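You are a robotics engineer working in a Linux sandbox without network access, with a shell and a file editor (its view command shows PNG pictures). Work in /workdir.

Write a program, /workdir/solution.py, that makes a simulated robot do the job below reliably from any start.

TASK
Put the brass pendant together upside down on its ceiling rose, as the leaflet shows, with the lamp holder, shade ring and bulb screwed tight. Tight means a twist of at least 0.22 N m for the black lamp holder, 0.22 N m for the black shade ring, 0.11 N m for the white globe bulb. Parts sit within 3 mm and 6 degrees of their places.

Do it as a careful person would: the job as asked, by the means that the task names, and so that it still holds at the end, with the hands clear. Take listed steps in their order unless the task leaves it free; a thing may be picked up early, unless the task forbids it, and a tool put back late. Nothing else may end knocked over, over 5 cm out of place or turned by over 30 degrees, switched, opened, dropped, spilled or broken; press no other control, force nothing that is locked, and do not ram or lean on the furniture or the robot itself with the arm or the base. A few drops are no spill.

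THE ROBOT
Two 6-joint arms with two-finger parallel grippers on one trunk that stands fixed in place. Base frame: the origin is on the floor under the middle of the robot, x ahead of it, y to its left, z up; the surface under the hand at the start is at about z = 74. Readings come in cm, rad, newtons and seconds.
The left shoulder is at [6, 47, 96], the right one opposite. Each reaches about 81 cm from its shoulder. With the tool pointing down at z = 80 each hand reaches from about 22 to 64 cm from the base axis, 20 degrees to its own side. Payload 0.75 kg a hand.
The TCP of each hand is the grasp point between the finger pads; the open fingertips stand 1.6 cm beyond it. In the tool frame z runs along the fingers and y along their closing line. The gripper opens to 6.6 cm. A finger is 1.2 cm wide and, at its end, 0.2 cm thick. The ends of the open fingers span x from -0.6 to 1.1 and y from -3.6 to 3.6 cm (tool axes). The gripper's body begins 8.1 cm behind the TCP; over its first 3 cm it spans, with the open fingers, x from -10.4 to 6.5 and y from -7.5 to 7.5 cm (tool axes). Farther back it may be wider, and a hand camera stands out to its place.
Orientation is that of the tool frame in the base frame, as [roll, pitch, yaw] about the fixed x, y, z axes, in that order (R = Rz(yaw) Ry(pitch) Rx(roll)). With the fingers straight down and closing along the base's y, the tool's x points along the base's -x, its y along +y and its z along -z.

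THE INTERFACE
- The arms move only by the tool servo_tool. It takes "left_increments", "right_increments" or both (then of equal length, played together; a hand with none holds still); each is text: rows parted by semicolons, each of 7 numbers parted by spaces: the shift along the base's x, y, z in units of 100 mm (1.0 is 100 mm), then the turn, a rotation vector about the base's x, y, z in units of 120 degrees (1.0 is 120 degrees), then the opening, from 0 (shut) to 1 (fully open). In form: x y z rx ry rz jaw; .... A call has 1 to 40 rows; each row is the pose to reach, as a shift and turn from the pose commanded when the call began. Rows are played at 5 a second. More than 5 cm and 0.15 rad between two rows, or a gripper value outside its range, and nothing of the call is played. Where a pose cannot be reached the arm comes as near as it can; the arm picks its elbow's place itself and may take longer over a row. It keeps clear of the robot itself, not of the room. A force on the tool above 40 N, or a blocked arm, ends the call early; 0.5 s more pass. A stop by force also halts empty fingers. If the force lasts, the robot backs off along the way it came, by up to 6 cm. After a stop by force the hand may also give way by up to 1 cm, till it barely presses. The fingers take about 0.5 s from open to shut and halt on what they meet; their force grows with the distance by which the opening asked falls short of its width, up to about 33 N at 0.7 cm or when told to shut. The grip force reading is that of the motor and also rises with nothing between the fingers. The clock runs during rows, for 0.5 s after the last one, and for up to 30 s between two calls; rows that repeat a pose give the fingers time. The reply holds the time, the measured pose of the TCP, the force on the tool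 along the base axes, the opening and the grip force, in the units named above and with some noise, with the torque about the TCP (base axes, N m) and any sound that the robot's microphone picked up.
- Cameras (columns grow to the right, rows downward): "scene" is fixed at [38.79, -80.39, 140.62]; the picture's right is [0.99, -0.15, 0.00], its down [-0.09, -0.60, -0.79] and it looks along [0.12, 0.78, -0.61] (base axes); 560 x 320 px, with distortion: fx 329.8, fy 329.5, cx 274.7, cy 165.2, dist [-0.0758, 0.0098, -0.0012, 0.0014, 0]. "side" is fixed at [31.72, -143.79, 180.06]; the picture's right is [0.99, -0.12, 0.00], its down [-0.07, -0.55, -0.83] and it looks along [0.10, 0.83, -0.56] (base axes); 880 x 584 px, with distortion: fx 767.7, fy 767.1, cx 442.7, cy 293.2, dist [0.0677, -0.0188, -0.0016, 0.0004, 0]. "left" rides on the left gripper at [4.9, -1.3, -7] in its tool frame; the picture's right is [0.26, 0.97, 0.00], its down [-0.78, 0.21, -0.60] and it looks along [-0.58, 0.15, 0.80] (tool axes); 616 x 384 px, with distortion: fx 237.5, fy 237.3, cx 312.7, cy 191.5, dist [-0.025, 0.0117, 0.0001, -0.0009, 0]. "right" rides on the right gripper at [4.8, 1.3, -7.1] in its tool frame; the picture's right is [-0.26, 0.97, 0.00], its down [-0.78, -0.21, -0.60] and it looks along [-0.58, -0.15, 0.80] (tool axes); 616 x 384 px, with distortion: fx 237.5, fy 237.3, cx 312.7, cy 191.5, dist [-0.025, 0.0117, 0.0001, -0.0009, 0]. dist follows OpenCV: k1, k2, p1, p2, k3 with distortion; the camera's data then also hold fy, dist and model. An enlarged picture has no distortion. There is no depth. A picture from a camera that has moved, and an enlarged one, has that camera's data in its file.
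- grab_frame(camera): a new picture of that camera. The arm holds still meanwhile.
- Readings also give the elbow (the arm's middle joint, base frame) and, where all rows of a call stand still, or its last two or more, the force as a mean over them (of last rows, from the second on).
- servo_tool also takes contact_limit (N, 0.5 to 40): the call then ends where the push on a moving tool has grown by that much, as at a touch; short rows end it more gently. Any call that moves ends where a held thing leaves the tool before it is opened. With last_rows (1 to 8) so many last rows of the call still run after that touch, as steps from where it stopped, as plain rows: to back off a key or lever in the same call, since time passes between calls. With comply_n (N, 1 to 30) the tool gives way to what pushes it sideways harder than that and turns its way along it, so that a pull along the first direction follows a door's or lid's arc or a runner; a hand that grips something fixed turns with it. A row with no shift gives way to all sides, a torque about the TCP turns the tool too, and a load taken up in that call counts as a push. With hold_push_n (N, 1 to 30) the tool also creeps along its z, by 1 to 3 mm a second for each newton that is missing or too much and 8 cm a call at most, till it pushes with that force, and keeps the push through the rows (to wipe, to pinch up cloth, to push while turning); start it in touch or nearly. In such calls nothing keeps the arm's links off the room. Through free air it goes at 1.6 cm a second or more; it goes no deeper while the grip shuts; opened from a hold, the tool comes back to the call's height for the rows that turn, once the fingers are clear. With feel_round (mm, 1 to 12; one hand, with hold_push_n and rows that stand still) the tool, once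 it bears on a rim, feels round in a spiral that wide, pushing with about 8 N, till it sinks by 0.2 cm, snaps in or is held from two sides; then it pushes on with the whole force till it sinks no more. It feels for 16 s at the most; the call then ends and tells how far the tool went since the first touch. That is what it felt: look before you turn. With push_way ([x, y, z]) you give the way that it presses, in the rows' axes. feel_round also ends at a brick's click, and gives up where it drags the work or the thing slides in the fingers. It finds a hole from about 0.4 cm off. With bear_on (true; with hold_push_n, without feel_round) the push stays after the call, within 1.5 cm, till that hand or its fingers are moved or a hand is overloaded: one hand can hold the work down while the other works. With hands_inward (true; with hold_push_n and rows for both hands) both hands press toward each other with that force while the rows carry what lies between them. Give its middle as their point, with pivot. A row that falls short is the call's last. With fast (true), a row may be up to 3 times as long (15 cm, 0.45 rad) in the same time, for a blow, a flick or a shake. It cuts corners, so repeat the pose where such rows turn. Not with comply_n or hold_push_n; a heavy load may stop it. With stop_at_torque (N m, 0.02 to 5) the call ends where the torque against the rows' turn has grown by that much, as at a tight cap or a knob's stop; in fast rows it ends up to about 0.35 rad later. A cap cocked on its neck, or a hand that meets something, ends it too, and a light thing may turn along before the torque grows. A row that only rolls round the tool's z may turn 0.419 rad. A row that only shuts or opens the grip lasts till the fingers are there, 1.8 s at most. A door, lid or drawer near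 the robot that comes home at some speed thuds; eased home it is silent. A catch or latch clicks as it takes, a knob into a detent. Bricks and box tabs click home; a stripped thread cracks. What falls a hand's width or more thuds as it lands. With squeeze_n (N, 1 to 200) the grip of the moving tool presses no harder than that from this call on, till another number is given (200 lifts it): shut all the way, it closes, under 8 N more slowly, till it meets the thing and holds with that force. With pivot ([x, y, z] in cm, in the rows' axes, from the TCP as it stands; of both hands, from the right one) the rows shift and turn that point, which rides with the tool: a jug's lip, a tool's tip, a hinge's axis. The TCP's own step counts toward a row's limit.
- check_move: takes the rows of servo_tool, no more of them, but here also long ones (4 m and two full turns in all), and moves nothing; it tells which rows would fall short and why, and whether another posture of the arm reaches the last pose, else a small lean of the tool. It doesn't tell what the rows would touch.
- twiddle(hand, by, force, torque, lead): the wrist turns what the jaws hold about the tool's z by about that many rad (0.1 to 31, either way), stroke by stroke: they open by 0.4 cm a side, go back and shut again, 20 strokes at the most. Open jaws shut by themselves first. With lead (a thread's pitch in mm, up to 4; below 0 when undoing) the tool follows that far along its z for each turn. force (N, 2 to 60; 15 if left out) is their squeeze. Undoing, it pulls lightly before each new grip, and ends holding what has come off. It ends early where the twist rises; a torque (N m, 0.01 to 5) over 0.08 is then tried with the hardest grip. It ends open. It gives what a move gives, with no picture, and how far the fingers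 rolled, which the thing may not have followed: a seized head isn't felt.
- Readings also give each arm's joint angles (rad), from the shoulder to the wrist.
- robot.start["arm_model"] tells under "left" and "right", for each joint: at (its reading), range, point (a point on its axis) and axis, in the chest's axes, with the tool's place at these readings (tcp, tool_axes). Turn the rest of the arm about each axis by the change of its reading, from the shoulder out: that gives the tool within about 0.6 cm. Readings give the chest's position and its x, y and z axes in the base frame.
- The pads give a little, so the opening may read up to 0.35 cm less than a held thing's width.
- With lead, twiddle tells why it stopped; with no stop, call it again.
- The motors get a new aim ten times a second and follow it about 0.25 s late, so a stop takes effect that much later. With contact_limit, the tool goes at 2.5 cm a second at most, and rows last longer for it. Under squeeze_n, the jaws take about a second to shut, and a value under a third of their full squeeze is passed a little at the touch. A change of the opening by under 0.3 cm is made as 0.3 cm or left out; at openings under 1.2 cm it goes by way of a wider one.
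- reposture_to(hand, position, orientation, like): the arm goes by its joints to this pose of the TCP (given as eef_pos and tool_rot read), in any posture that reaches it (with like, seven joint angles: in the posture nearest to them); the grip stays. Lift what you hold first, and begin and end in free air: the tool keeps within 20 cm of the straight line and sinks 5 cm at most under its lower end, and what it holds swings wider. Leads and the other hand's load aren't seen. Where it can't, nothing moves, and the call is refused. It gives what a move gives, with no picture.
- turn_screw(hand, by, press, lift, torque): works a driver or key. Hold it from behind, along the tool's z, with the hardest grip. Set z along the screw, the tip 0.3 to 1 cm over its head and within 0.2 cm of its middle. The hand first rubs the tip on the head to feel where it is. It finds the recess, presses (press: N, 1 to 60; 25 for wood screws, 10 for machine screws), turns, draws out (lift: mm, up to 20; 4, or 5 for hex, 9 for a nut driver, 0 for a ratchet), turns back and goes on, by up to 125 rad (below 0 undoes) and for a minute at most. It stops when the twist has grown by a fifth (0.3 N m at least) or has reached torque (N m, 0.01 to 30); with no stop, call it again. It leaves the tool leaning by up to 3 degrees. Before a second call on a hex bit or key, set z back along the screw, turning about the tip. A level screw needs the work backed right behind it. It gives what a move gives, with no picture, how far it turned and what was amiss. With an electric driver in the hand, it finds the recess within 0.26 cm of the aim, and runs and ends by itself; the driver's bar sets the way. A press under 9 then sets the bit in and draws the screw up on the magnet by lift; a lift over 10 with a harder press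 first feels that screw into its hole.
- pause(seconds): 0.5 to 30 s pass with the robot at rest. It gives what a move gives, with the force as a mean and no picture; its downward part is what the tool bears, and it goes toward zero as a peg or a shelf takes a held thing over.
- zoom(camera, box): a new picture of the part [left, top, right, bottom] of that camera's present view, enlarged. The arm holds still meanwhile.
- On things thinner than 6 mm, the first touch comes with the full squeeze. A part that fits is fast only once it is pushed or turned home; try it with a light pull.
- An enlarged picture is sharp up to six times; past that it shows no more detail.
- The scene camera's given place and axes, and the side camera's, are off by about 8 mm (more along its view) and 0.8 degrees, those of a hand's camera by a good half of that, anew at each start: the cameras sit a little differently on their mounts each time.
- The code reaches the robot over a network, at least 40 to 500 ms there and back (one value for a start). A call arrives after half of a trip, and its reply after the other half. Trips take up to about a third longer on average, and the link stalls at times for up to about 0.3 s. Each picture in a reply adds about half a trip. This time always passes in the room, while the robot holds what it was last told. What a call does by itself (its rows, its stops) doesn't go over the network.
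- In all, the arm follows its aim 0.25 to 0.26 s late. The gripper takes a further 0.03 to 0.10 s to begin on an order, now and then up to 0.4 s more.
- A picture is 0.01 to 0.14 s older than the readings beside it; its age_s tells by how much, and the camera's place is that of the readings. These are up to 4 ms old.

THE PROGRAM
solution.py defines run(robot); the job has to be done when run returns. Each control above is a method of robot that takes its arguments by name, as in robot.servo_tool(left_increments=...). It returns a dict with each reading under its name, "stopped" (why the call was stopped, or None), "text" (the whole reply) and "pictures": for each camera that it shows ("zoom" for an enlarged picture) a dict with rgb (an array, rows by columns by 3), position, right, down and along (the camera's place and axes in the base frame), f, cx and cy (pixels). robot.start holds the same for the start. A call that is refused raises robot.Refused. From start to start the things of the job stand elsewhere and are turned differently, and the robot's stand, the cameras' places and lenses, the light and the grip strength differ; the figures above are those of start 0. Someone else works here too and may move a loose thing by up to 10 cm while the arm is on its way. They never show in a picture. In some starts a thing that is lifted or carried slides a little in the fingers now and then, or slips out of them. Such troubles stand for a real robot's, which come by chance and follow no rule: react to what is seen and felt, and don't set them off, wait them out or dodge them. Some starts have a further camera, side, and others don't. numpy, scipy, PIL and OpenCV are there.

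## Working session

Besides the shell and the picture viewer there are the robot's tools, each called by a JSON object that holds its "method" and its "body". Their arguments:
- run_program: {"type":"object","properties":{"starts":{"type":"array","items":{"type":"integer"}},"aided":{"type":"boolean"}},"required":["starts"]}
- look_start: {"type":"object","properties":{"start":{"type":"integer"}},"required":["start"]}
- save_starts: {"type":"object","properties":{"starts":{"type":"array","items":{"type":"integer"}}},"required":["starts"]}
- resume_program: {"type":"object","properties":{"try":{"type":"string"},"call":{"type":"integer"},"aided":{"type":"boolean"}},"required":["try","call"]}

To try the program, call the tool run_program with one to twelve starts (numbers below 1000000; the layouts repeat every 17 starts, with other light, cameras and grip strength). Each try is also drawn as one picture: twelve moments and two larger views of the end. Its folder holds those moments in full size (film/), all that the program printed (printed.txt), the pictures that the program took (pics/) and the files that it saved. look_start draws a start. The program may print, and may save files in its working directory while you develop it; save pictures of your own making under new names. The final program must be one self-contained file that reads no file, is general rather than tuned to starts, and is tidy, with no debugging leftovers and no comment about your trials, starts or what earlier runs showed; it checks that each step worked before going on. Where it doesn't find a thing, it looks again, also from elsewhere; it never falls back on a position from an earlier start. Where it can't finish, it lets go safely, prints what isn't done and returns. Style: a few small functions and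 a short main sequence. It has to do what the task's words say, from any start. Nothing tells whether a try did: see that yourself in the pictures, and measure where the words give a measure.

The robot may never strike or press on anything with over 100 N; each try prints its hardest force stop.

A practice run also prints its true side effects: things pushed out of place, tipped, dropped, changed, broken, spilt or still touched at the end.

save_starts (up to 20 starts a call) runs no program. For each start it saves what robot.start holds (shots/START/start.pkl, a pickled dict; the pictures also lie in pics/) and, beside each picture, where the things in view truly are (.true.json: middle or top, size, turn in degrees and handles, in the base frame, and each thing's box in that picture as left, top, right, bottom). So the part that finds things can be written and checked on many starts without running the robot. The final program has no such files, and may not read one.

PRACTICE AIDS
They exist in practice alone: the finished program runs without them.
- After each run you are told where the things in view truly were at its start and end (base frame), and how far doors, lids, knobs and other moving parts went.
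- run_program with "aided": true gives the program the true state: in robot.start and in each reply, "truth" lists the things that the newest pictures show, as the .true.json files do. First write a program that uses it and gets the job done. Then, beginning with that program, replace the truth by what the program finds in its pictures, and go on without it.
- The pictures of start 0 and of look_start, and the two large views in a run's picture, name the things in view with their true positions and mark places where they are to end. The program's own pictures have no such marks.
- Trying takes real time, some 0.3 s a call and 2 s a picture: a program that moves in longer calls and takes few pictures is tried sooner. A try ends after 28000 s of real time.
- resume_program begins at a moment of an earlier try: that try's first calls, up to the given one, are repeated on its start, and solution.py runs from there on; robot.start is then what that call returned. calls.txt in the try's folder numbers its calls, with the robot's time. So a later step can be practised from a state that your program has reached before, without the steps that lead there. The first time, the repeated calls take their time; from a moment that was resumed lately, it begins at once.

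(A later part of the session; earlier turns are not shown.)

```bash
cd /workdir; cat runs/007*/log.txt | cut -c1-330
```

```text
[61 86s] calib 44 2619 0.11 [276 249 323 186 113 256 298 256 158 260 282 287 278 186 238 266 297 153 165 152 338 221]
[62 86s] fingers left 0.743 [-0.03 -0.   -0.12]
[63 86s] fingers right 0.865 [-0.03  0.    0.08]
[63 86s] calib 6 3137 0.096 [377 348 420 214 210 281 346 243 191 286 335 324 343 241 261 304 340 180 204 231 346 249]
[63 86s] rose 0.801 [-0.2   0.06  0.21]
[63 86s] collar 0.791 [-0.15  0.12  0.03]
[63 86s] sleeve 0.885 [-0.28  0.07  0.01]
[63 86s] boss 0.792 [-0.13  0.14 -0.08]
[63 86s] shade 0.859 [-0.38  0.01 -0.1 ]
[63 86s] washer 0.823 [-0.23  0.07  0.04]
[63 86s] holder 0.887 [-0.18  0.06 -0.05]
[63 86s] ring 0.579 [-0.96  0.3  -0.24]
[63 86s] block 0.92 [-0.15  0.06 -0.04]
[63 86s] PICK collar
[65 104s]    settle [-0.08  0.28  0.22] [ 0.13 -0.13  0.23]
[66 104s]    settle [0.04 0.21 0.32] [ 0.07 -0.29  0.46]
[67 105s]    settle [-0.01 -0.02  0.33] [ 0.05 -0.34  0.23]
[68 106s]    settle [ 0.03 -0.1   0.19] [-0.24 -0.11 -0.34]
[69 107s]    settle [ 0.1  -0.08  0.11] [-0.15 -0.2   0.06]
[70 108s]    settle [ 0.18 -0.08  0.08] [-0.23 -0.42  0.06]
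[72 108s]   locate 0.776 [ 0.03  0.01 -0.05] [ 0.  0. -0.]
[73 110s]    settle [-0.5   0.23 -0.78] [0.66 1.01 0.03]
[74 111s]    settle [-0.16  0.08 -0.19] [ 0.03  0.76 -0.22]
[75 111s]    settle [0.11 0.01 0.06] [ 0.11 -0.    0.48]
[76 112s]    settle [ 0.24 -0.02  0.06] [-0.09 -0.36  0.31]
[77 113s]    settle [ 0.16 -0.14  0.05] [-0.24 -0.24 -0.26]
[78 114s]    settle [ 0.16 -0.1   0.05] [-0.13 -0.28 -0.09]
[80 116s]    settle [-0.08 -0.13 -0.16] [-0.07  0.24 -0.56]
[81 116s]    settle [ 0.02 -0.14 -0.01] [-0.17 -0.02 -0.22]
[82 117s]    settle [0.07 0.09 0.03] [-0.14 -0.1   0.41]
[83 118s]    settle [0.03 0.14 0.04] [-0.04 -0.01  0.24]
[84 119s]    settle [-0.03  0.01  0.05] [-0.04 -0.01  0.12]
[85 120s]   > servo_tool left {'squeeze_n': 200}   [33.17, 36.84, 75.67] F [-1.6, -0.4, 2.0] M [0.1, 0.12, -0.01] open 3.87 32.7
[88 123s]   locate 0.75 [ 0.02  0.05 -0.  ] [-0.09 -0.07  0.  ]
[88 123s]   hold [0.21 0.06 1.72] [ 0.03 -0.09] centre [32.68 37.15 79.22] tilt 0.764 collar [32.8, 37.0, 79.2] yaw 74.0 tilt 1
[91 130s]   > servo_tool left {}  ['left hand out of reach, approached as far as the arm can: row 1 (row 1: the arm is stretched; short by 1.2 cm and 0.0 rad)'] [38.15, -2.2, 89.92] F [5.2, -10.1, -0.9] M [0.16, 0.17, -0.02] open 3.71 32.9
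[91 130s]    settle [ 0.34 -0.97  1.  ] [-0.55 -0.47  0.21]
[92 131s]   > servo_tool left {}  ['left hand out of reach, approached as far as the arm can: row 1 (row 1: the arm is stretched; short by 1.0 cm and 0.0 rad)'] [38.16, -2.23, 90.48] F [-1.5, 3.3, -2.9] M [-0.25, -0.08, -0.04] open 3.71 32.9
[92 131s]    settle [ 0.33 -0.94  0.44] [-0.11 -0.19  0.21]
[93 131s]   > servo_tool left {}  ['left hand out of reach, approached as far as the arm can: row 1 (row 1: the arm is stretched; short by 1.0 cm and 0.0 rad)'] [38.17, -2.24, 90.52] F [-0.7, 3.0, -3.4] M [-0.19, -0.06, -0.03] open 3.71 32.9
[93 131s]    settle [ 0.32 -0.93  0.4 ] [-0.11 -0.19  0.21]
[94 132s]   > servo_tool left {}  ['left hand out of reach, approached as far as the arm can: row 1 (row 1: the arm is stretched; short by 0.9 cm and 0.0 rad)'] [38.18, -2.24, 90.55] F [-2.0, 1.3, -2.3] M [-0.22, -0.04, 0.0] open 3.71 32.5
[94 132s]    settle [ 0.31 -0.93  0.37] [-0.06 -0.16  0.21]
[95 133s]   > servo_tool left {}  ['left hand out of reach, approached as far as the arm can: row 1 (row 1: the arm is stretched; short by 0.8 cm and 0.0 rad)'] [38.18, -2.24, 90.58] F [-1.7, 1.7, -2.4] M [-0.16, -0.06, -0.04] open 3.71 33.2
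[95 133s]    settle [ 0.31 -0.93  0.34] [-0.06 -0.16  0.21]
[96 134s]   > servo_tool left {}  ['left hand out of reach, approached as far as the arm can: row 1 (row 1: the arm is stretched; short by 0.9 cm and 0.0 rad)'] [38.24, -2.32, 91.22] F [-3.1, 4.1, -2.1] M [-0.21, -0.09, -0.03] open 3.71 33.5
[96 134s]    settle [ 0.25 -0.86 -0.3 ] [0.37 0.12 0.12]
[97 135s]   > servo_tool left {}  ['left hand out of reach, approached as far as the arm can: row 1 (row 1: the arm is stretched; short by 0.8 cm and 0.0 rad)'] [38.24, -2.32, 91.24] F [-2.0, 3.7, -1.2] M [-0.21, -0.09, -0.03] open 3.71 32.9
[98 135s]   locate 0.762 [ 0.04 -0.1  -0.02] [-0.5  -0.55  0.01]
[98 135s]   hold [0.06 0.07 1.73] [ 0.83 -0.26] centre [38.09 -1.96 90.41] tilt 1.21 collar [38.3, -2.0, 90.5] yaw 52.0 tilt 1
[99 135s]   locate 0.837 [-0.04  0.06 -0.  ] [-0.   -0.    0.35]
[100 135s]   locate 0.474 [0.01 0.02 0.  ] [-0.  0. -0.]
[101 136s]    settle [-0.06 -0.15  0.83] [-0.87 -0.51 -0.18]
[102 137s]    settle [ 0.06 -0.03  0.3 ] [-0.42 -0.16 -0.18]
[103 138s]    settle [ 0.08 -0.02  0.22] [-0.24 -0.12 -0.13]
[104 139s]    settle [ 0.05  0.02 -0.08] [0.16 0.13 0.21]
[105 140s]    settle [ 0.01  0.06 -0.42] [0.54 0.37 0.18]
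[106 140s]    settle [ 0.02  0.07 -0.74] [0.47 0.26 0.02]
[107 141s]    settle [ 0.04  0.05 -0.53] [0.47 0.26 0.02]
[108 142s]    settle [ 0.01  0.05 -0.27] [0.57 0.32 0.01]
[109 143s]    settle [ 0.11 -0.11  0.03] [-0.08  0.05 -0.21]
[110 144s]    settle [ 0.04 -0.05  0.12] [-0.32 -0.1  -0.15]
[112 145s]   locate 0.735 [-0.02 -0.02  0.01] [ 0.04 -0.06 -0.  ]
[112 145s]   hold [0.05 0.07 1.73] [ 0.9 -0.3] centre [36.37  0.1  87.49] tilt 0.246 collar [36.5, 0.0, 87.5] yaw 52.0 tilt 0
[112 145s] rose [36.7, 0.0, 80.0] yaw 6.0 tilt 0 [36.48  0.13 86.31]
[114 147s]   > servo_tool left {'contact_limit': 4} STOP:stopped in row 7 (left hand): the force on the tool changed by as much as was asked; the commanded pose now lies on the row's line, as far along as the tool got ["stopped in row 7 (left hand): the force on the tool changed by as much as was asked; the commanded pose now li
[114 147s] foot-tip [ 0.09 -0.01  0.13]
[115 147s]   locate 0.73 [-0.03  0.01  0.03] [ 0.03  0.08 -0.  ]
[115 147s]   hold [0.05 0.07 1.73] [ 0.93 -0.29] centre [36.54  0.13 87.27] tilt 0.222 collar [36.7, 0.0, 87.3] yaw 52.0 tilt 0
[115 147s] foot-tip [ 0.09 -0.01  0.13]
[116 157s]   > servo_tool left {'hold_push_n': 5, 'feel_round': 4, 'push_way': [0, 0, -1]}  ['the left tool went since the first touch: [-0.05, 0.06, -6.05]'] [36.71, -0.21, 80.43] F [-5.2, 8.2, 0.4] M [-0.13, -0.16, 0.01] open 3.71 32.8
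[117 157s]   locate 0.669 [-0.07 -0.01  0.  ] [1.21 0.87 0.  ]
[117 157s]   hold [0.08 0.07 1.72] [-0.53 -0.28] centre [36.5   0.08 79.61] tilt 3.612 collar [36.7, 0.0, 79.7] yaw 52.0 tilt 4
[117 157s] foot-tip [ 0.05  0.02 -7.49]
[119 159s]   > servo_tool left {'contact_limit': 8} STOP:stopped in row 2 (left hand): the force on the tool changed by as much as was asked; the commanded pose now lies on the row's line, as far along as the tool got ["stopped in row 2 (left hand): the force on the tool changed by as much as was asked; the commanded pose now li
[120 159s]   locate 0.61 [-0.02 -0.03  0.01] [-1.53 -0.92  0.01]
[120 159s]   hold [0.06 0.07 1.71] [ 1.35 -0.24] centre [36.5   0.14 79.11] tilt 1.0 collar [36.7, 0.1, 79.2] yaw 52.0 tilt 1
[120 159s] foot-tip [ 0.05  0.03 -8.  ]
[123 162s] released collar [36.8, 0.0, 78.6] yaw 52.0 tilt 0 | rose [36.7, 0.0, 80.0] yaw 6.0 tilt 0
[123 162s] PICK sleeve
[125 166s]    settle [-0.09  0.11 -2.39] [ 1.56  1.6  -0.04]
[126 167s]    settle [ 0.26 -0.24  0.05] [-0.   -0.26 -0.12]
[127 168s]    settle [0.04 0.02 0.11] [ 0.   -0.26 -0.11]
[128 168s]   locate 0.821 [ 0.06  0.03 -0.1 ] [ 0. -0. -0.]
[129 169s]    settle [ 0.09  0.08 -0.11] [-0.29 -0.12  0.3 ]
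[130 170s]    settle [-0.12  0.27 -0.21] [0.44 0.62 0.37]
[131 170s]    settle [0.04 0.1  0.11] [0.17 0.31 0.17]
[132 171s]    settle [ 0.16 -0.03  0.24] [-0.16 -0.26  0.02]
[133 172s]    settle [ 0.15 -0.15  0.31] [-0.19 -0.48 -0.41]
[134 173s]    settle [ 0.03 -0.2   0.29] [-0.52 -0.13 -0.09]
[136 175s]    settle [-0.06  0.04 -0.5 ] [ 0.09 -0.02 -0.05]
[137 176s]    settle [-0.14  0.1  -0.42] [ 0.36  0.36 -0.06]
[138 177s]    settle [-0.24  0.21 -0.33] [ 0.73  0.72 -0.07]
[139 178s]    settle [-0.13  0.08 -0.07] [0.32 0.32 0.05]
[140 178s]    settle [ 0.07 -0.1   0.08] [-0.27 -0.23  0.  ]
[141 179s]    settle [ 0.1  -0.12  0.16] [-0.29 -0.38  0.01]
[143 181s]   > servo_tool left {'squeeze_n': 200}   [54.07, -0.7, 77.5] F [1.3, -1.7, 1.2] M [0.19, 0.09, -0.03] open 2.77 32.8
[146 184s]   locate 0.805 [ 0.12 -0.    0.03] [0.49 0.84 0.01]
[146 184s]   hold [1.35 0.05 3.3 ] [-32.09   0.17] centre [54.14 -0.53 78.32] tilt 3.016 sleeve [54.3, -0.6, 78.4] yaw 50.0 tilt 1
[149 189s]    settle [ 0.18 -0.1  -0.48] [0.28 0.42 0.43]
[150 190s]    settle [ 0.18 -0.16 -0.4 ] [0.52 0.24 0.22]
[151 191s]    settle [ 0.15 -0.24 -0.38] [ 0.31  0.12 -0.06]
[152 192s]    settle [ 0.06 -0.09 -0.17] [ 0.12  0.12 -0.01]
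[153 192s]    settle [-0.05 -0.05  0.05] [-0.08 -0.    0.11]
[154 192s]   locate 0.742 [-0.06  0.03 -0.02] [ 0.05 -0.04 -0.  ]
[154 192s]   hold [1.34 0.07 3.31] [-32.1   -0.03] centre [36.46  0.18 91.25] tilt 0.133 sleeve [36.6, 0.2, 91.3] yaw 38.0 tilt 2
[155 192s]   locate 0.711 [-0.08  0.11 -0.  ] [-0.   -0.   -0.19]
[156 192s]   locate 0.786 [ 0.03  0.01 -0.  ] [-0.  0. -0.]
[157 194s]    settle [-0.26  0.27 -0.52] [ 0.45  0.29 -0.51]
[158 195s]    settle [0.01 0.02 0.02] [0.05 0.21 0.2 ]
[159 196s]    settle [ 0.12 -0.07 -0.11] [ 0.04 -0.23 -0.01]
[160 196s]    settle [ 0.11 -0.09  0.13] [-0.01 -0.26 -0.02]
[161 197s]    settle [ 0.04 -0.17  0.18] [-0.41 -0.05 -0.1 ]
[162 198s]    settle [ 0.13 -0.13  0.27] [-0.38 -0.31  0.  ]
[163 199s]    settle [ 0.01 -0.    0.03] [-0.13 -0.05  0.11]
[164 199s]   locate 0.748 [-0.1   0.01  0.01] [-1.56 -0.79 -0.01]
[164 199s]   hold [1.31 0.07 3.32] [-30.56  -0.02] centre [36.28  0.3  88.69] tilt 1.612 sleeve [36.4, 0.2, 88.7] yaw 38.0 tilt 2
[164 199s] rose [36.7, 0.0, 80.0] yaw 6.0 tilt 0 [36.42  0.23 86.31]
[166 202s]   > servo_tool left {'contact_limit': 4} STOP:stopped in row 11 (left hand): the force on the tool changed by as much as was asked; the commanded pose now lies on the row's line, as far along as the tool got ["stopped in row 11 (left hand): the force on the tool changed by as much as was asked; the commanded pose now 
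[166 202s] foot-tip [ 0.23 -0.38 -0.36]
[167 202s]   locate 0.762 [-0.08  0.05 -0.  ] [ 0.33  0.3  -0.01]
[167 202s]   hold [1.33 0.07 3.31] [-30.88  -0.07] centre [36.53 -0.03 87.95] tilt 2.067 sleeve [36.7, -0.1, 88.0] yaw 38.0 tilt 2
[167 202s] foot-tip [ 0.22 -0.36 -0.36]
[169 206s]   > servo_tool left {'contact_limit': 8}   [36.13, 0.41, 84.53] F [2.9, -4.1, 3.0] M [0.14, 0.15, 0.05] open 2.77 33.2
[170 206s]   locate 0.646 [-0.09  0.03 -0.14] [4.11 2.64 0.01]
[170 206s]   hold [1.4  0.07 3.42] [-34.86  -0.22] centre [36.63 -0.01 82.92] tilt 3.818 sleeve [36.7, 0.1, 83.1] yaw 39.0 tilt 0
[170 206s] foot-tip [ 0.24 -0.16 -5.38]
[173 209s] released sleeve [36.8, 0.0, 81.4] yaw 36.0 tilt 0 | rose [36.7, 0.0, 80.0] yaw 6.0 tilt 0
[173 209s] PICK boss
[175 214s]    settle [ 0.22 -0.1  -0.66] [ 0.62  0.41 -0.46]
[176 214s]    settle [ 0.43 -0.39  0.09] [-0.27 -0.42  0.35]
[177 215s]    settle [ 0.21 -0.11  0.08] [-0.03 -0.27  0.12]
[178 216s]    settle [-0.03  0.04  0.02] [-0.16  0.13 -0.35]
[179 216s]   locate 0.842 [0.06 0.02 0.01] [ 0.  0. -0.]
[180 217s]    settle [-0.37  0.27 -0.23] [0.26 0.44 0.07]
[181 218s]    settle [-0.26  0.12 -0.1 ] [0.25 0.45 0.07]
[182 219s]    settle [-0.23  0.11 -0.09] [0.47 0.1  0.19]
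[183 220s]    settle [-0.22  0.1  -0.08] [0.47 0.1  0.19]
[184 220s]    settle [-0.21  0.08 -0.06] [0.47 0.1  0.19]
[185 221s]    settle [-0.21  0.07 -0.06] [0.38 0.04 0.19]
[187 223s]   > servo_tool left {}  ["left hand out of reach, approached as far as the arm can: row 1 (row 1: the arm would meet the robot's body; short by 1.0 cm and 0.0 rad)"] [24.3, 19.58, 77.03] F [-0.2, 0.2, 2.8] M [0.02, -0.02, -0.03] open 6.58 0.0
[187 223s]    settle [-0.2   0.06 -1.03] [0.38 0.04 0.19]
[188 224s]   > servo_tool left {}  ["left hand out of reach, approached as far as the arm can: row 1 (row 1: the arm would meet the robot's body; short by 0.8 cm and 0.0 rad)"] [24.3, 19.59, 77.02] F [1.6, 0.3, 2.1] M [0.06, -0.02, -0.04] open 6.58 0.0
[188 224s]    settle [-0.2   0.05 -1.02] [0.38 0.04 0.19]
[189 225s]   > servo_tool left {}  ["left hand out of reach, approached as far as the arm can: row 1 (row 1: the arm would meet the robot's body; short by 0.9 cm and 0.0 rad)"] [24.29, 19.6, 77.01] F [-0.2, 0.6, 2.0] M [0.06, -0.01, -0.05] open 6.58 0.1
[189 225s]    settle [-0.19  0.04 -1.  ] [0.38 0.04 0.19]
[190 225s]   > servo_tool left {}  ["left hand out of reach, approached as far as the arm can: row 1 (row 1: the arm would meet the robot's body; short by 0.8 cm and 0.0 rad)"] [24.29, 19.61, 77.01] F [-1.2, -0.4, 1.5] M [0.05, 0.0, -0.04] open 6.58 0.1
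[190 225s]    settle [-0.19  0.03 -1.01] [ 0.28 -0.02  0.19]
[191 226s]   > servo_tool left {}  ["left hand out of reach, approached as far as the arm can: row 1 (row 1: the arm would meet the robot's body; short by 0.9 cm and 0.0 rad)"] [24.28, 19.61, 77.0] F [-0.1, 0.5, 1.0] M [0.02, -0.02, -0.05] open 6.58 0.3
[191 226s]    settle [-0.18  0.03 -1.  ] [ 0.28 -0.02  0.19]
[192 227s]   > servo_tool left {}  ["left hand out of reach, approached as far as the arm can: row 1 (row 1: the arm would meet the robot's body; short by 0.7 cm and 0.0 rad)"] [24.28, 19.65, 76.94] F [-1.0, -0.7, 2.4] M [0.16, 0.08, -0.06] open 6.58 0.0
[192 227s]    settle [-0.18 -0.01 -0.94] [ 0.18 -0.08  0.19]
[193 228s]   > servo_tool left {}  ["left hand out of reach, approached as far as the arm can: row 1 (row 1: the arm would meet the robot's body; short by 0.7 cm and 0.0 rad)"] [24.27, 19.66, 76.92] F [-0.6, 0.4, 2.4] M [0.2, 0.07, -0.01] open 6.58 0.1
[194 229s]   > servo_tool left {'squeeze_n': 200}   [24.29, 19.7, 76.89] F [-1.3, -0.2, 4.4] M [-0.1, 0.12, 0.02] open 5.26 33.3
[197 232s]   locate 0.854 [ 0.23  0.08 -0.01] [-0.12 -0.27 -0.  ]
[197 232s]   hold [0.17 0.05 3.01] [0.17 0.04] centre [23.72 20.73 78.96] tilt 1.348 boss [23.8, 20.6, 79.0] yaw -118.0 tilt 1
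[199 237s]   > servo_tool left {}  ['left hand out of reach, approached as far as the arm can: row 16 (row 16: the arm is stretched; short by 0.7 cm and 0.0 rad)'] [37.76, -1.99, 93.33] F [1.7, -3.0, 1.0] M [0.19, 0.08, -0.02] open 5.26 33.3
[200 238s]   > servo_tool left {}  ['left hand out of reach, approached as far as the arm can: row 1 (row 1: the arm is stretched; short by 1.6 cm and 0.017 rad)'] [37.75, -1.95, 92.76] F [3.6, -6.3, -0.2] M [0.24, 0.05, 0.02] open 5.26 33.0
[200 238s]    settle [ 0.61 -1.04 -0.55] [ 0.18  0.26 -0.01]
[201 239s]   > servo_tool left {}  ['left hand out of reach, approached as far as the arm can: row 1 (row 1: the arm is stretched; short by 1.0 cm and 0.0 rad)'] [37.79, -2.01, 93.05] F [2.0, -3.0, -0.7] M [0.19, 0.07, 0.0] open 5.26 33.0
[201 239s]    settle [ 0.56 -0.98 -0.84] [0.6  0.45 0.05]
[202 240s]   > servo_tool left {}  ['left hand out of reach, approached as far as the arm can: row 1 (row 1: the arm is stretched; short by 1.1 cm and 0.017 rad)'] [37.73, -1.97, 92.17] F [2.3, -3.5, -1.3] M [0.05, -0.01, 0.02] open 5.26 33.0
[202 240s]    settle [ 0.63 -1.02  0.04] [-0.11  0.07  0.04]
[203 241s]   > servo_tool left {}  ['left hand out of reach, approached as far as the arm can: row 1 (row 1: the arm is stretched; short by 1.0 cm and 0.0 rad)'] [37.76, -1.98, 92.25] F [-2.2, 3.0, -3.4] M [-0.12, -0.17, -0.01] open 5.26 33.2
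[203 241s]    settle [ 0.6  -1.01 -0.04] [-0.07  0.1   0.05]
[204 242s]   > servo_tool left {}  ['left hand out of reach, approached as far as the arm can: row 1 (row 1: the arm is stretched; short by 1.0 cm and 0.0 rad)'] [37.76, -2.03, 92.44] F [-2.2, 4.4, -3.3] M [-0.15, -0.12, 0.01] open 5.26 33.0
[204 242s]    settle [ 0.6  -0.96 -0.23] [ 0.11  0.15 -0.  ]
[205 243s]   > servo_tool left {}  ['left hand out of reach, approached as far as the arm can: row 1 (row 1: the arm is stretched; short by 0.9 cm and 0.0 rad)'] [37.76, -2.04, 92.46] F [-2.4, 4.5, -2.3] M [-0.13, -0.18, 0.04] open 5.26 33.0
[205 243s]    settle [ 0.6  -0.95 -0.25] [ 0.21  0.21 -0.01]
[206 244s]   > servo_tool left {}  ['left hand out of reach, approached as far as the arm can: row 1 (row 1: the arm is stretched; short by 1.0 cm and 0.0 rad)'] [37.8, -2.06, 92.71] F [1.3, -3.3, -1.3] M [0.16, 0.07, 0.03] open 5.26 32.8
[207 244s]   locate 0.85 [-0.05 -0.01 -0.18] [0.15 0.03 0.  ]
[207 244s]   hold [0.16 0.06 3.02] [ 0.25 -0.09] centre [37.6  -1.65 90.43] tilt 0.518 boss [37.8, -1.7, 90.5] yaw -118.0 tilt 0
[208 244s]   locate 0.777 [ 0.11 -0.15 -0.  ] [-0.   -0.   -0.01]
[209 244s]   locate 0.498 [-0.03  0.05  0.  ] [-0. -0. -0.]
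[210 245s]    settle [ 0.08 -0.11  0.94] [-0.96 -0.58 -0.06]
[211 246s]    settle [ 0.13 -0.17  0.73] [-0.87 -0.52 -0.17]
[212 247s]    settle [ 0.13 -0.09  0.02] [-0.12 -0.19 -0.12]
[213 248s]    settle [ 0.03  0.09 -0.38] [ 0.31  0.08 -0.12]
[214 249s]    settle [-0.01  0.18 -0.36] [ 0.53  0.28 -0.18]
[215 249s]    settle [ 0.11 -0.01  0.18] [ 0.12 -0.04  0.21]
[217 251s]    settle [-0.1   0.09 -1.04] [0.54 0.49 0.03]
[218 252s]    settle [-0.13  0.08 -0.79] [0.59 0.52 0.02]
[219 253s]    settle [-0.1   0.08 -0.3 ] [0.49 0.46 0.13]
[220 254s]    settle [ 0.06 -0.17  0.33] [-0.53 -0.31 -0.2 ]
[221 254s]    settle [ 0.04 -0.12  0.28] [-0.43 -0.25 -0.2 ]
[222 255s]    settle [-0.02 -0.02  0.26] [-0.19 -0.1  -0.09]
[224 256s]   locate 0.837 [-0.02 -0.04 -0.01] [ 0.02 -0.    0.  ]
[224 256s]   hold [0.16 0.06 3.02] [ 0.21 -0.11] centre [36.46  0.09 87.25] tilt 0.223 boss [36.6, 0.0, 87.3] yaw -118.0 tilt 0
[224 256s] rose [36.7, 0.0, 80.0] yaw 6.0 tilt 0 [36.46  0.11 86.31]
[226 258s]   > servo_tool left {'contact_limit': 4} STOP:stopped in row 4 (left hand): the force on the tool changed by as much as was asked; the commanded pose now lies on the row's line, as far along as the tool got ["stopped in row 4 (left hand): the force on the tool changed by as much as was asked; the commanded pose now li
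[226 258s] foot-tip [ 0.11 -0.14  0.15]
[227 258s]   locate 0.847 [-0.03  0.01 -0.03] [0.04 0.05 0.  ]
[227 258s]   hold [0.16 0.06 3.02] [ 0.25 -0.11] centre [36.54 -0.02 87.23] tilt 0.208 boss [36.7, -0.1, 87.3] yaw -118.0 tilt 0
[227 258s] foot-tip [ 0.11 -0.14  0.15]
[228 278s]   > servo_tool left {'hold_push_n': 5, 'feel_round': 4, 'push_way': [0, 0, -1]}  ['the left tool went since the first touch: [-0.2, 0.33, -0.23]'] [36.56, -0.05, 86.01] F [-4.2, 9.1, 7.9] M [0.05, 0.15, -0.06] open 5.07 32.5
[229 278s]   locate 0.791 [ 0.04 -0.11  0.23] [1.11 0.35 0.  ]
[229 278s]   hold [0.03 0.08 2.79] [-0.83 -0.49] centre [36.46  0.17 84.13] tilt 0.351 boss [36.6, 0.1, 84.2] yaw -128.0 tilt 0
[229 278s] foot-tip [ 0.05  0.06 -2.98]
[231 279s]   > servo_tool left {'contact_limit': 8}   [36.55, -0.06, 86.01] F [-5.9, 12.2, 0.9] M [-0.18, -0.16, 0.0] open 5.07 32.6
[232 279s]   locate 0.783 [-0.03  0.02 -0.01] [-0.07 -0.16  0.  ]
[232 279s]   hold [0.03 0.08 2.78] [-0.66 -0.53] centre [36.46  0.19 84.12] tilt 0.431 boss [36.6, 0.1, 84.2] yaw -128.0 tilt 0
[232 279s] foot-tip [ 0.02  0.06 -2.97]
[235 283s] released boss [36.6, 0.1, 84.2] yaw -128.0 tilt 0 | rose [36.6, 0.2, 80.0] yaw 6.0 tilt 0
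[235 283s] PICK holder
[237 287s]    settle [-0.01  0.09 -1.04] [1.11 1.01 0.17]
[238 288s]    settle [ 0.26 -0.29  0.02] [-0.17 -0.17 -0.11]
[239 289s]    settle [ 0.19 -0.22  0.24] [-0.29 -0.29 -0.11]
[240 290s]    settle [-0.08 -0.06  0.03] [-0.18 -0.01 -0.11]
[241 290s]   locate 0.861 [ 0.09  0.03 -0.01] [ 0.  0. -0.]
[242 291s]    settle [-0.26  0.28 -0.52] [0.33 0.45 0.02]
[243 292s]    settle [-0.1   0.14 -0.05] [0.06 0.15 0.08]
[244 292s]    settle [-0.02  0.05  0.08] [0.02 0.11 0.08]
[245 293s]    settle [ 0.13 -0.07  0.2 ] [-0.06  0.03  0.07]
[246 294s]    settle [ 0.24 -0.1   0.21] [-0.15 -0.34  0.25]
[247 295s]    settle [ 0.22 -0.17  0.16] [-0.34 -0.56 -0.14]
[249 297s]    settle [-0.29  0.25 -0.42] [0.55 0.64 0.12]
[250 298s]    settle [-0.25  0.18 -0.2 ] [ 0.5   0.6  -0.29]
[251 299s]    settle [-0.04  0.    0.09] [ 0.07 -0.08  0.24]
[252 299s]    settle [-0.03 -0.02  0.1 ] [-0.1  -0.09 -0.33]
[253 300s]    settle [-0.02 -0.03  0.11] [-0.06 -0.13 -0.16]
[254 301s]    settle [ 0.01 -0.05  0.12] [-0.06 -0.13 -0.05]
[256 303s]   > servo_tool left {'squeeze_n': 200}   [36.6, 21.23, 77.95] F [3.4, -1.6, 0.1] M [-0.06, 0.01, 0.06] open 3.76 32.9
[259 306s]   locate 0.836 [0.01 0.04 0.04] [ 0.09 -0.1  -0.01]
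[259 306s]   hold [-0.01  0.06  4.03] [0.33 0.08] centre [36.1  21.78 80.29] tilt 1.284 holder [36.2, 21.7, 80.3] yaw 153.0 tilt 1
[261 310s]   > servo_tool left {}  ['left hand out of reach, approached as far as the arm can: row 12 (row 12: the arm is stretched; short by 0.9 cm and 0.017 rad)'] [38.14, -1.35, 94.31] F [2.0, -2.1, 0.6] M [0.14, 0.2, -0.02] open 3.76 32.4
[262 311s]   > servo_tool left {}  ['left hand out of reach, approached as far as the arm can: row 1 (row 1: the arm is stretched; short by 0.9 cm and 0.017 rad)'] [38.15, -1.37, 93.52] F [1.0, -1.0, -1.1] M [0.02, 0.07, -0.02] open 3.76 32.6
[262 311s]    settle [ 0.22 -1.64 -0.3 ] [ 0.18  0.22 -0.72]
[263 312s]   > servo_tool left {}  ['left hand out of reach, approached as far as the arm can: row 1 (row 1: the arm is stretched; short by 1.2 cm and 0.017 rad)'] [38.17, -1.4, 93.48] F [3.3, -5.5, 0.2] M [0.15, 0.17, 0.0] open 3.76 32.8
[263 312s]    settle [ 0.2  -1.61 -0.26] [ 0.27  0.28 -0.73]
[264 313s]   > servo_tool left {}  ['left hand out of reach, approached as far as the arm can: row 1 (row 1: the arm is stretched; short by 1.2 cm and 0.017 rad)'] [38.19, -1.43, 93.88] F [-3.1, 4.2, -1.5] M [-0.19, -0.04, -0.03] open 3.76 33.3
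[264 313s]    settle [ 0.18 -1.58 -0.66] [ 0.66  0.53 -0.91]
[265 314s]   > servo_tool left {}  ['left hand out of reach, approached as far as the arm can: row 1 (row 1: the arm is stretched; short by 1.4 cm and 0.017 rad)'] [38.19, -1.43, 93.87] F [1.0, -1.7, 1.3] M [0.15, 0.15, -0.02] open 3.76 32.9
[265 314s]    settle [ 0.18 -1.58 -0.65] [ 0.66  0.53 -0.91]
[266 314s]   > servo_tool left {}  ['left hand out of reach, approached as far as the arm can: row 1 (row 1: the arm is stretched; short by 1.2 cm and 0.017 rad)'] [38.13, -1.54, 93.87] F [0.6, -2.3, 0.9] M [0.14, 0.17, -0.03] open 3.76 32.4
[266 314s]    settle [ 0.24 -1.47 -0.65] [ 0.78  0.54 -0.9 ]
[267 315s]   > servo_tool left {}  ['left hand out of reach, approached as far as the arm can: row 1 (row 1: the arm is stretched; short by 1.2 cm and 0.017 rad)'] [38.08, -1.59, 93.87] F [-2.9, 5.3, 0.2] M [-0.18, -0.12, 0.0] open 3.76 33.3
[267 315s]    settle [ 0.29 -1.42 -0.65] [ 0.76  0.59 -0.67]
[268 316s]   > servo_tool left {}  ['left hand out of reach, approached as far as the arm can: row 1 (row 1: the arm is stretched; short by 1.3 cm and 0.017 rad)'] [38.11, -1.59, 93.84] F [-1.5, 4.8, -1.0] M [-0.17, -0.1, 0.01] open 3.76 32.7
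[269 316s]   locate 0.794 [-0.04 -0.02 -0.02] [-0.01  0.01 -0.  ]
[269 316s]   hold [-0.01  0.06  4.02] [0.31 0.07] centre [38.01 -1.31 92.21] tilt 0.851 holder [38.2, -1.4, 92.3] yaw 137.0 tilt 1
[270 316s]   locate 0.712 [-0.11  0.17 -0.  ] [-0.    0.    0.06]
[271 316s]   locate 0.392 [-0.04  0.06  0.  ] [-0. -0. -0.]
[272 318s]    settle [0.08 0.05 1.33] [-1.19 -0.65 -0.04]
[273 319s]    settle [0.16 0.1  0.27] [-0.14 -0.26 -0.04]
[274 320s]    settle [0.18 0.06 0.24] [-0.14 -0.26 -0.05]
[275 320s]    settle [ 0.07 -0.04 -0.04] [-0.01  0.29  0.06]
[276 321s]    settle [-0.15  0.01 -0.76] [0.63 0.35 0.04]
[277 322s]    settle [-0.08 -0.09 -0.27] [0.38 0.2  0.04]
[278 323s]    settle [-0.06 -0.17 -0.46] [0.08 0.14 0.05]
[279 324s]    settle [-0.07 -0.15 -0.44] [0.08 0.14 0.05]
[280 325s]    settle [ 0.04  0.14 -0.34] [0.42 0.36 0.04]
[281 325s]    settle [0.06 0.11 0.12] [0.14 0.05 0.04]
[283 326s]   locate 0.816 [-0.    0.04 -0.01] [ 0.12  0.06 -0.  ]
[283 326s]   hold [-0.01  0.06  4.02] [0.29 0.1 ] centre [36.2   0.29 88.66] tilt 0.474 holder [36.3, 0.2, 88.7] yaw 136.0 tilt 0
[283 326s] rose [36.6, 0.2, 80.0] yaw 6.0 tilt 0 [36.35  0.3  86.31]
[285 328s]   > servo_tool left {'contact_limit': 4} STOP:stopped in row 5 (left hand): the force on the tool changed by as much as was asked; the commanded pose now lies on the row's line, as far along as the tool got ["stopped in row 5 (left hand): the force on the tool changed by as much as was asked; the commanded pose now li
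[285 328s] foot-tip [-0.09 -0.05 -0.01]
[286 328s]   locate 0.809 [-0.03 -0.03 -0.01] [ 0.09 -0.04 -0.  ]
[286 328s]   hold [-0.01  0.06  4.02] [0.29 0.06] centre [36.24  0.2  88.59] tilt 0.35 holder [36.4, 0.2, 88.7] yaw 136.0 tilt 0
[286 328s] foot-tip [-0.09 -0.05 -0.01]
[287 347s]   > servo_tool left {'hold_push_n': 5, 'feel_round': 4, 'push_way': [0, 0, -1]}  ['the left tool went since the first touch: [0.02, 0.15, -0.02]'] [36.55, 0.16, 89.22] F [-7.9, 8.4, 2.3] M [-0.26, -0.24, 0.01] open 3.76 33.5
[288 347s]   locate 0.853 [-0.05 -0.01  0.01] [ 0.64  0.1  -0.01]
[288 347s]   hold [0.03 0.07 4.01] [-0.29 -0.2 ] centre [36.43  0.37 87.64] tilt 0.292 holder [36.6, 0.3, 87.7] yaw 136.0 tilt 0
[288 347s] foot-tip [ 0.11  0.11 -0.97]
[290 380s]   > twiddle left {'hand': 'left', 'by': 6.3, 'force': 15, 'torque': 0.26, 'lead': 2} STOP:the arm has no room for the strokes ['fingers rolled: 2.67', 'strokes: 5', 'stopped: the arm has no room for the strokes'] [36.51, 0.09, 89.43] F [1.3, -1.1, 1.0] M [-0.07, 0.23, -0.02] open 3.81 12.9
[291 380s] holder [36.6, 0.3, 87.6] yaw -14.0 tilt 0 | rose [36.6, 0.3, 80.0] yaw 7.0 tilt 0 [ 0.11  0.11 -0.97]
[293 446s]   > twiddle left {'hand': 'left', 'by': 6.3, 'force': 15, 'torque': 0.26, 'lead': 2}  ['fingers rolled: 0.052', 'strokes: 3'] [36.42, 0.05, 88.87] F [-4.2, 6.8, -0.3] M [-0.22, -0.07, -0.02] open 6.59 0.0
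[294 446s] holder [36.5, 0.4, 87.6] yaw -13.0 tilt 0 | rose [36.5, 0.4, 80.0] yaw 7.0 tilt 0 [ 0.11  0.11 -0.97]
[296 510s]   > twiddle left {'hand': 'left', 'by': 6.3, 'force': 15, 'torque': 0.26, 'lead': 2}  ['fingers rolled: 3.84', 'strokes: 6'] [36.49, 0.22, 89.12] F [1.5, -3.4, 0.2] M [-0.07, 0.01, 0.05] open 5.82 0.0
[297 510s] holder [36.5, 0.4, 87.6] yaw 130.0 tilt 0 | rose [36.5, 0.4, 80.0] yaw 7.0 tilt 0 [ 0.11  0.11 -0.97]
[299 541s]   > twiddle left {'hand': 'left', 'by': 6.3, 'force': 15, 'torque': 0.26, 'lead': 2} STOP:the arm has no room for the strokes ['fingers rolled: 0.663', 'strokes: 3', 'stopped: the arm has no room for the strokes'] [36.44, 0.23, 89.14] F [0.5, -1.1, 1.2] M [0.2, -0.08, 0.04] open 3.86 12.7
[300 541s] holder [36.5, 0.5, 87.6] yaw 92.0 tilt 0 | rose [36.5, 0.5, 80.0] yaw 7.0 tilt 0 [ 0.11  0.11 -0.97]
[302 581s]   > twiddle left {'hand': 'left', 'by': 6.3, 'force': 15, 'torque': 0.26, 'lead': 2} STOP:the arm has no room for the strokes ['fingers rolled: 1.379', 'strokes: 4', 'stopped: the arm has no room for the strokes'] [36.26, 0.42, 88.26] F [1.2, -0.2, -0.1] M [0.07, -0.07, 0.04] open 3.81 12.4
[303 581s] holder [36.5, 0.5, 87.6] yaw 14.0 tilt 0 | rose [36.5, 0.5, 80.0] yaw 7.0 tilt 0 [ 0.11  0.11 -0.97]
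```

```bash
cd /workdir; ls; ls runs; wc -l src/*.py exp/*.py; cat src/a_head.py src/b_kin.py
```

```text
__pycache__
exp
pics
runs
shots
solution.py
src
start0
tmp
tools
002_start0
003_start8
004_start0
004_start7
005_start0
006_start0
006_start10
006_start8
007_start8
   75 src/a_head.py
   62 src/b_kin.py
   89 src/c_shot.py
   93 src/d_calib.py
   50 src/dev.py
  162 src/e_edges.py
  104 src/f_hand.py
   75 exp/base.py
   18 exp/e1.py
   19 exp/e2.py
  747 total
"""Builds the brass pendant upside down on its ceiling rose. Lengths are in cm, angles in rad."""
import itertools

import cv2
import numpy as np
from scipy.spatial.transform import Rotation

X, Y, Z = np.eye(3)
TABLE = 74.0
UPPER_ARM, FOREARM, HAND = 30.6, 30.0, 20.0
FULL_OPEN = 6.6
TIP = 1.6  # the fingertips stand this far beyond the TCP


class Trouble(Exception):
    """A step did not work out."""


# ---------------------------------------------------------------- geometry

def turn(vector):
    return cv2.Rodrigues(np.asarray(vector, float))[0]


def turn_vector(matrix):
    return Rotation.from_matrix(matrix).as_rotvec()


def frame(place=(0, 0, 0), axes=np.eye(3)):
    pose = np.eye(4)
    pose[:3, :3], pose[:3, 3] = axes, place
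    return pose


def inverse(pose):
    return frame(-pose[:3, 3] @ pose[:3, :3], pose[:3, :3].T)


def carry(pose, points):
    return np.asarray(points) @ pose[:3, :3].T + pose[:3, 3]


def length(vectors):
    return np.linalg.norm(vectors, axis=-1)


def unit(vectors):
    return vectors / np.maximum(length(vectors), 1e-9)[..., None]


def nudged(pose, step):
    """The pose shifted by step[:3] and turned about its own origin by step[3:]."""
    return frame(pose[:3, 3] + step[:3], turn(step[3:]) @ pose[:3, :3])


def gap(start, goal):
    """The step that nudges start to goal."""
    return np.r_[goal[:3, 3] - start[:3, 3], turn_vector(goal[:3, :3] @ start[:3, :3].T)]


def raised(pose, height):
    return frame(height * Z) @ pose


def swing(start, goal):
    """The shortest turn that takes one direction to another."""
    axis = np.cross(start, goal)
    return turn(unit(axis) * np.arctan2(length(axis), np.dot(start, goal)))


def tool_axes(yaw, lean=0.0):
    """Fingers down, then leaning so that they point toward yaw, which is the way the camera looks."""
    return turn(yaw * Z) @ turn((np.pi - lean) * Y)


# ---------------------------------------------------------------- where a hand truly is

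class Linkage:
    """An arm's geometry, with the flaws that part its readings from its true pose."""

    # joint offsets, joint gains, sag, shoulder shift and tilt, camera shift and turn
    SPREAD = np.repeat([0.05, 0.005, 0.005, 1.0, 0.005, 0.4, 0.008], [6, 6, 3, 3, 3, 3, 3])
    USUAL = np.array([0, 0.7, 1.1, 0, 1.3, 0])

    def __init__(self, shoulder, mount):
        self.shoulder, self.mount = shoulder, mount
        self.flaws = np.zeros(len(self.SPREAD))
        self.tips = None  # the point between the fingertips, as the camera sees it

    def joints(self, pose):
        """Joint angles for a pose as read; out of reach, those of the stretched arm."""
        wrist = pose[:3, 3] - HAND * pose[:3, 2] - self.shoulder
        swivel = np.arctan2(wrist[1], wrist[0])
        bend = (wrist @ wrist - UPPER_ARM ** 2 - FOREARM ** 2) / (2 * UPPER_ARM * FOREARM)
        elbow = np.arccos(np.clip(bend, -1, 1))
        upper = (np.arctan2(length(wrist[:2]), wrist[2])
                 - np.arctan2(FOREARM * np.sin(elbow), UPPER_ARM + FOREARM * np.cos(elbow)))
        rest = (turn(swivel * Z) @ turn((upper + elbow) * Y)).T @ pose[:3, :3]
        return np.array([swivel, upper, elbow, np.arctan2(rest[1, 2], rest[0, 2]),
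                         np.arccos(np.clip(rest[2, 2], -1, 1)), np.arctan2(rest[2, 1], -rest[2, 0])])

    def chain(self, joints):
        place, axes = np.zeros(3), np.eye(3)
        for angle, axis, link in zip(joints, (Z, Y, Y, Z, Y, Z), (0, UPPER_ARM, FOREARM, 0, HAND, 0)):
            axes = axes @ turn(angle * axis)
            place = place + link * axes[:, 2]
        return frame(place, axes)

    def true(self, read, flaws=None):
        flaws = self.flaws if flaws is None else flaws
        joints = self.joints(read)
        bent = joints + flaws[:6] + flaws[6:12] * (joints - self.USUAL)
        levers = np.sin(np.cumsum(joints[[1, 2, 4]])) * [1.0, 0.7, 0.3]
        bent[[1, 2, 4]] += flaws[12:15] * np.cumsum(levers[::-1])[::-1]
        base = frame(self.shoulder + flaws[15:18], turn(flaws[18:21]))
        return base @ self.chain(bent) @ inverse(frame(self.shoulder) @ self.chain(joints)) @ read

    def read(self, true):
        read = true
        for _ in range(3):
            read = nudged(read, gap(self.true(read), true))
        return read

    def camera(self, flaws=None):
        """The camera's true pose in the tool frame."""
        return nudged(self.mount, (self.flaws if flaws is None else flaws)[21:])


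def camera_frame(data):
    axes = np.array([data["right"], data["down"], data["along"]]).T
    return frame(data["position"], turn(turn_vector(axes)))


def read_pose(readings, side):
    return frame(readings[side + "_eef_pos"], Rotation.from_euler("xyz", readings[side + "_tool_rot"]).as_matrix())
```

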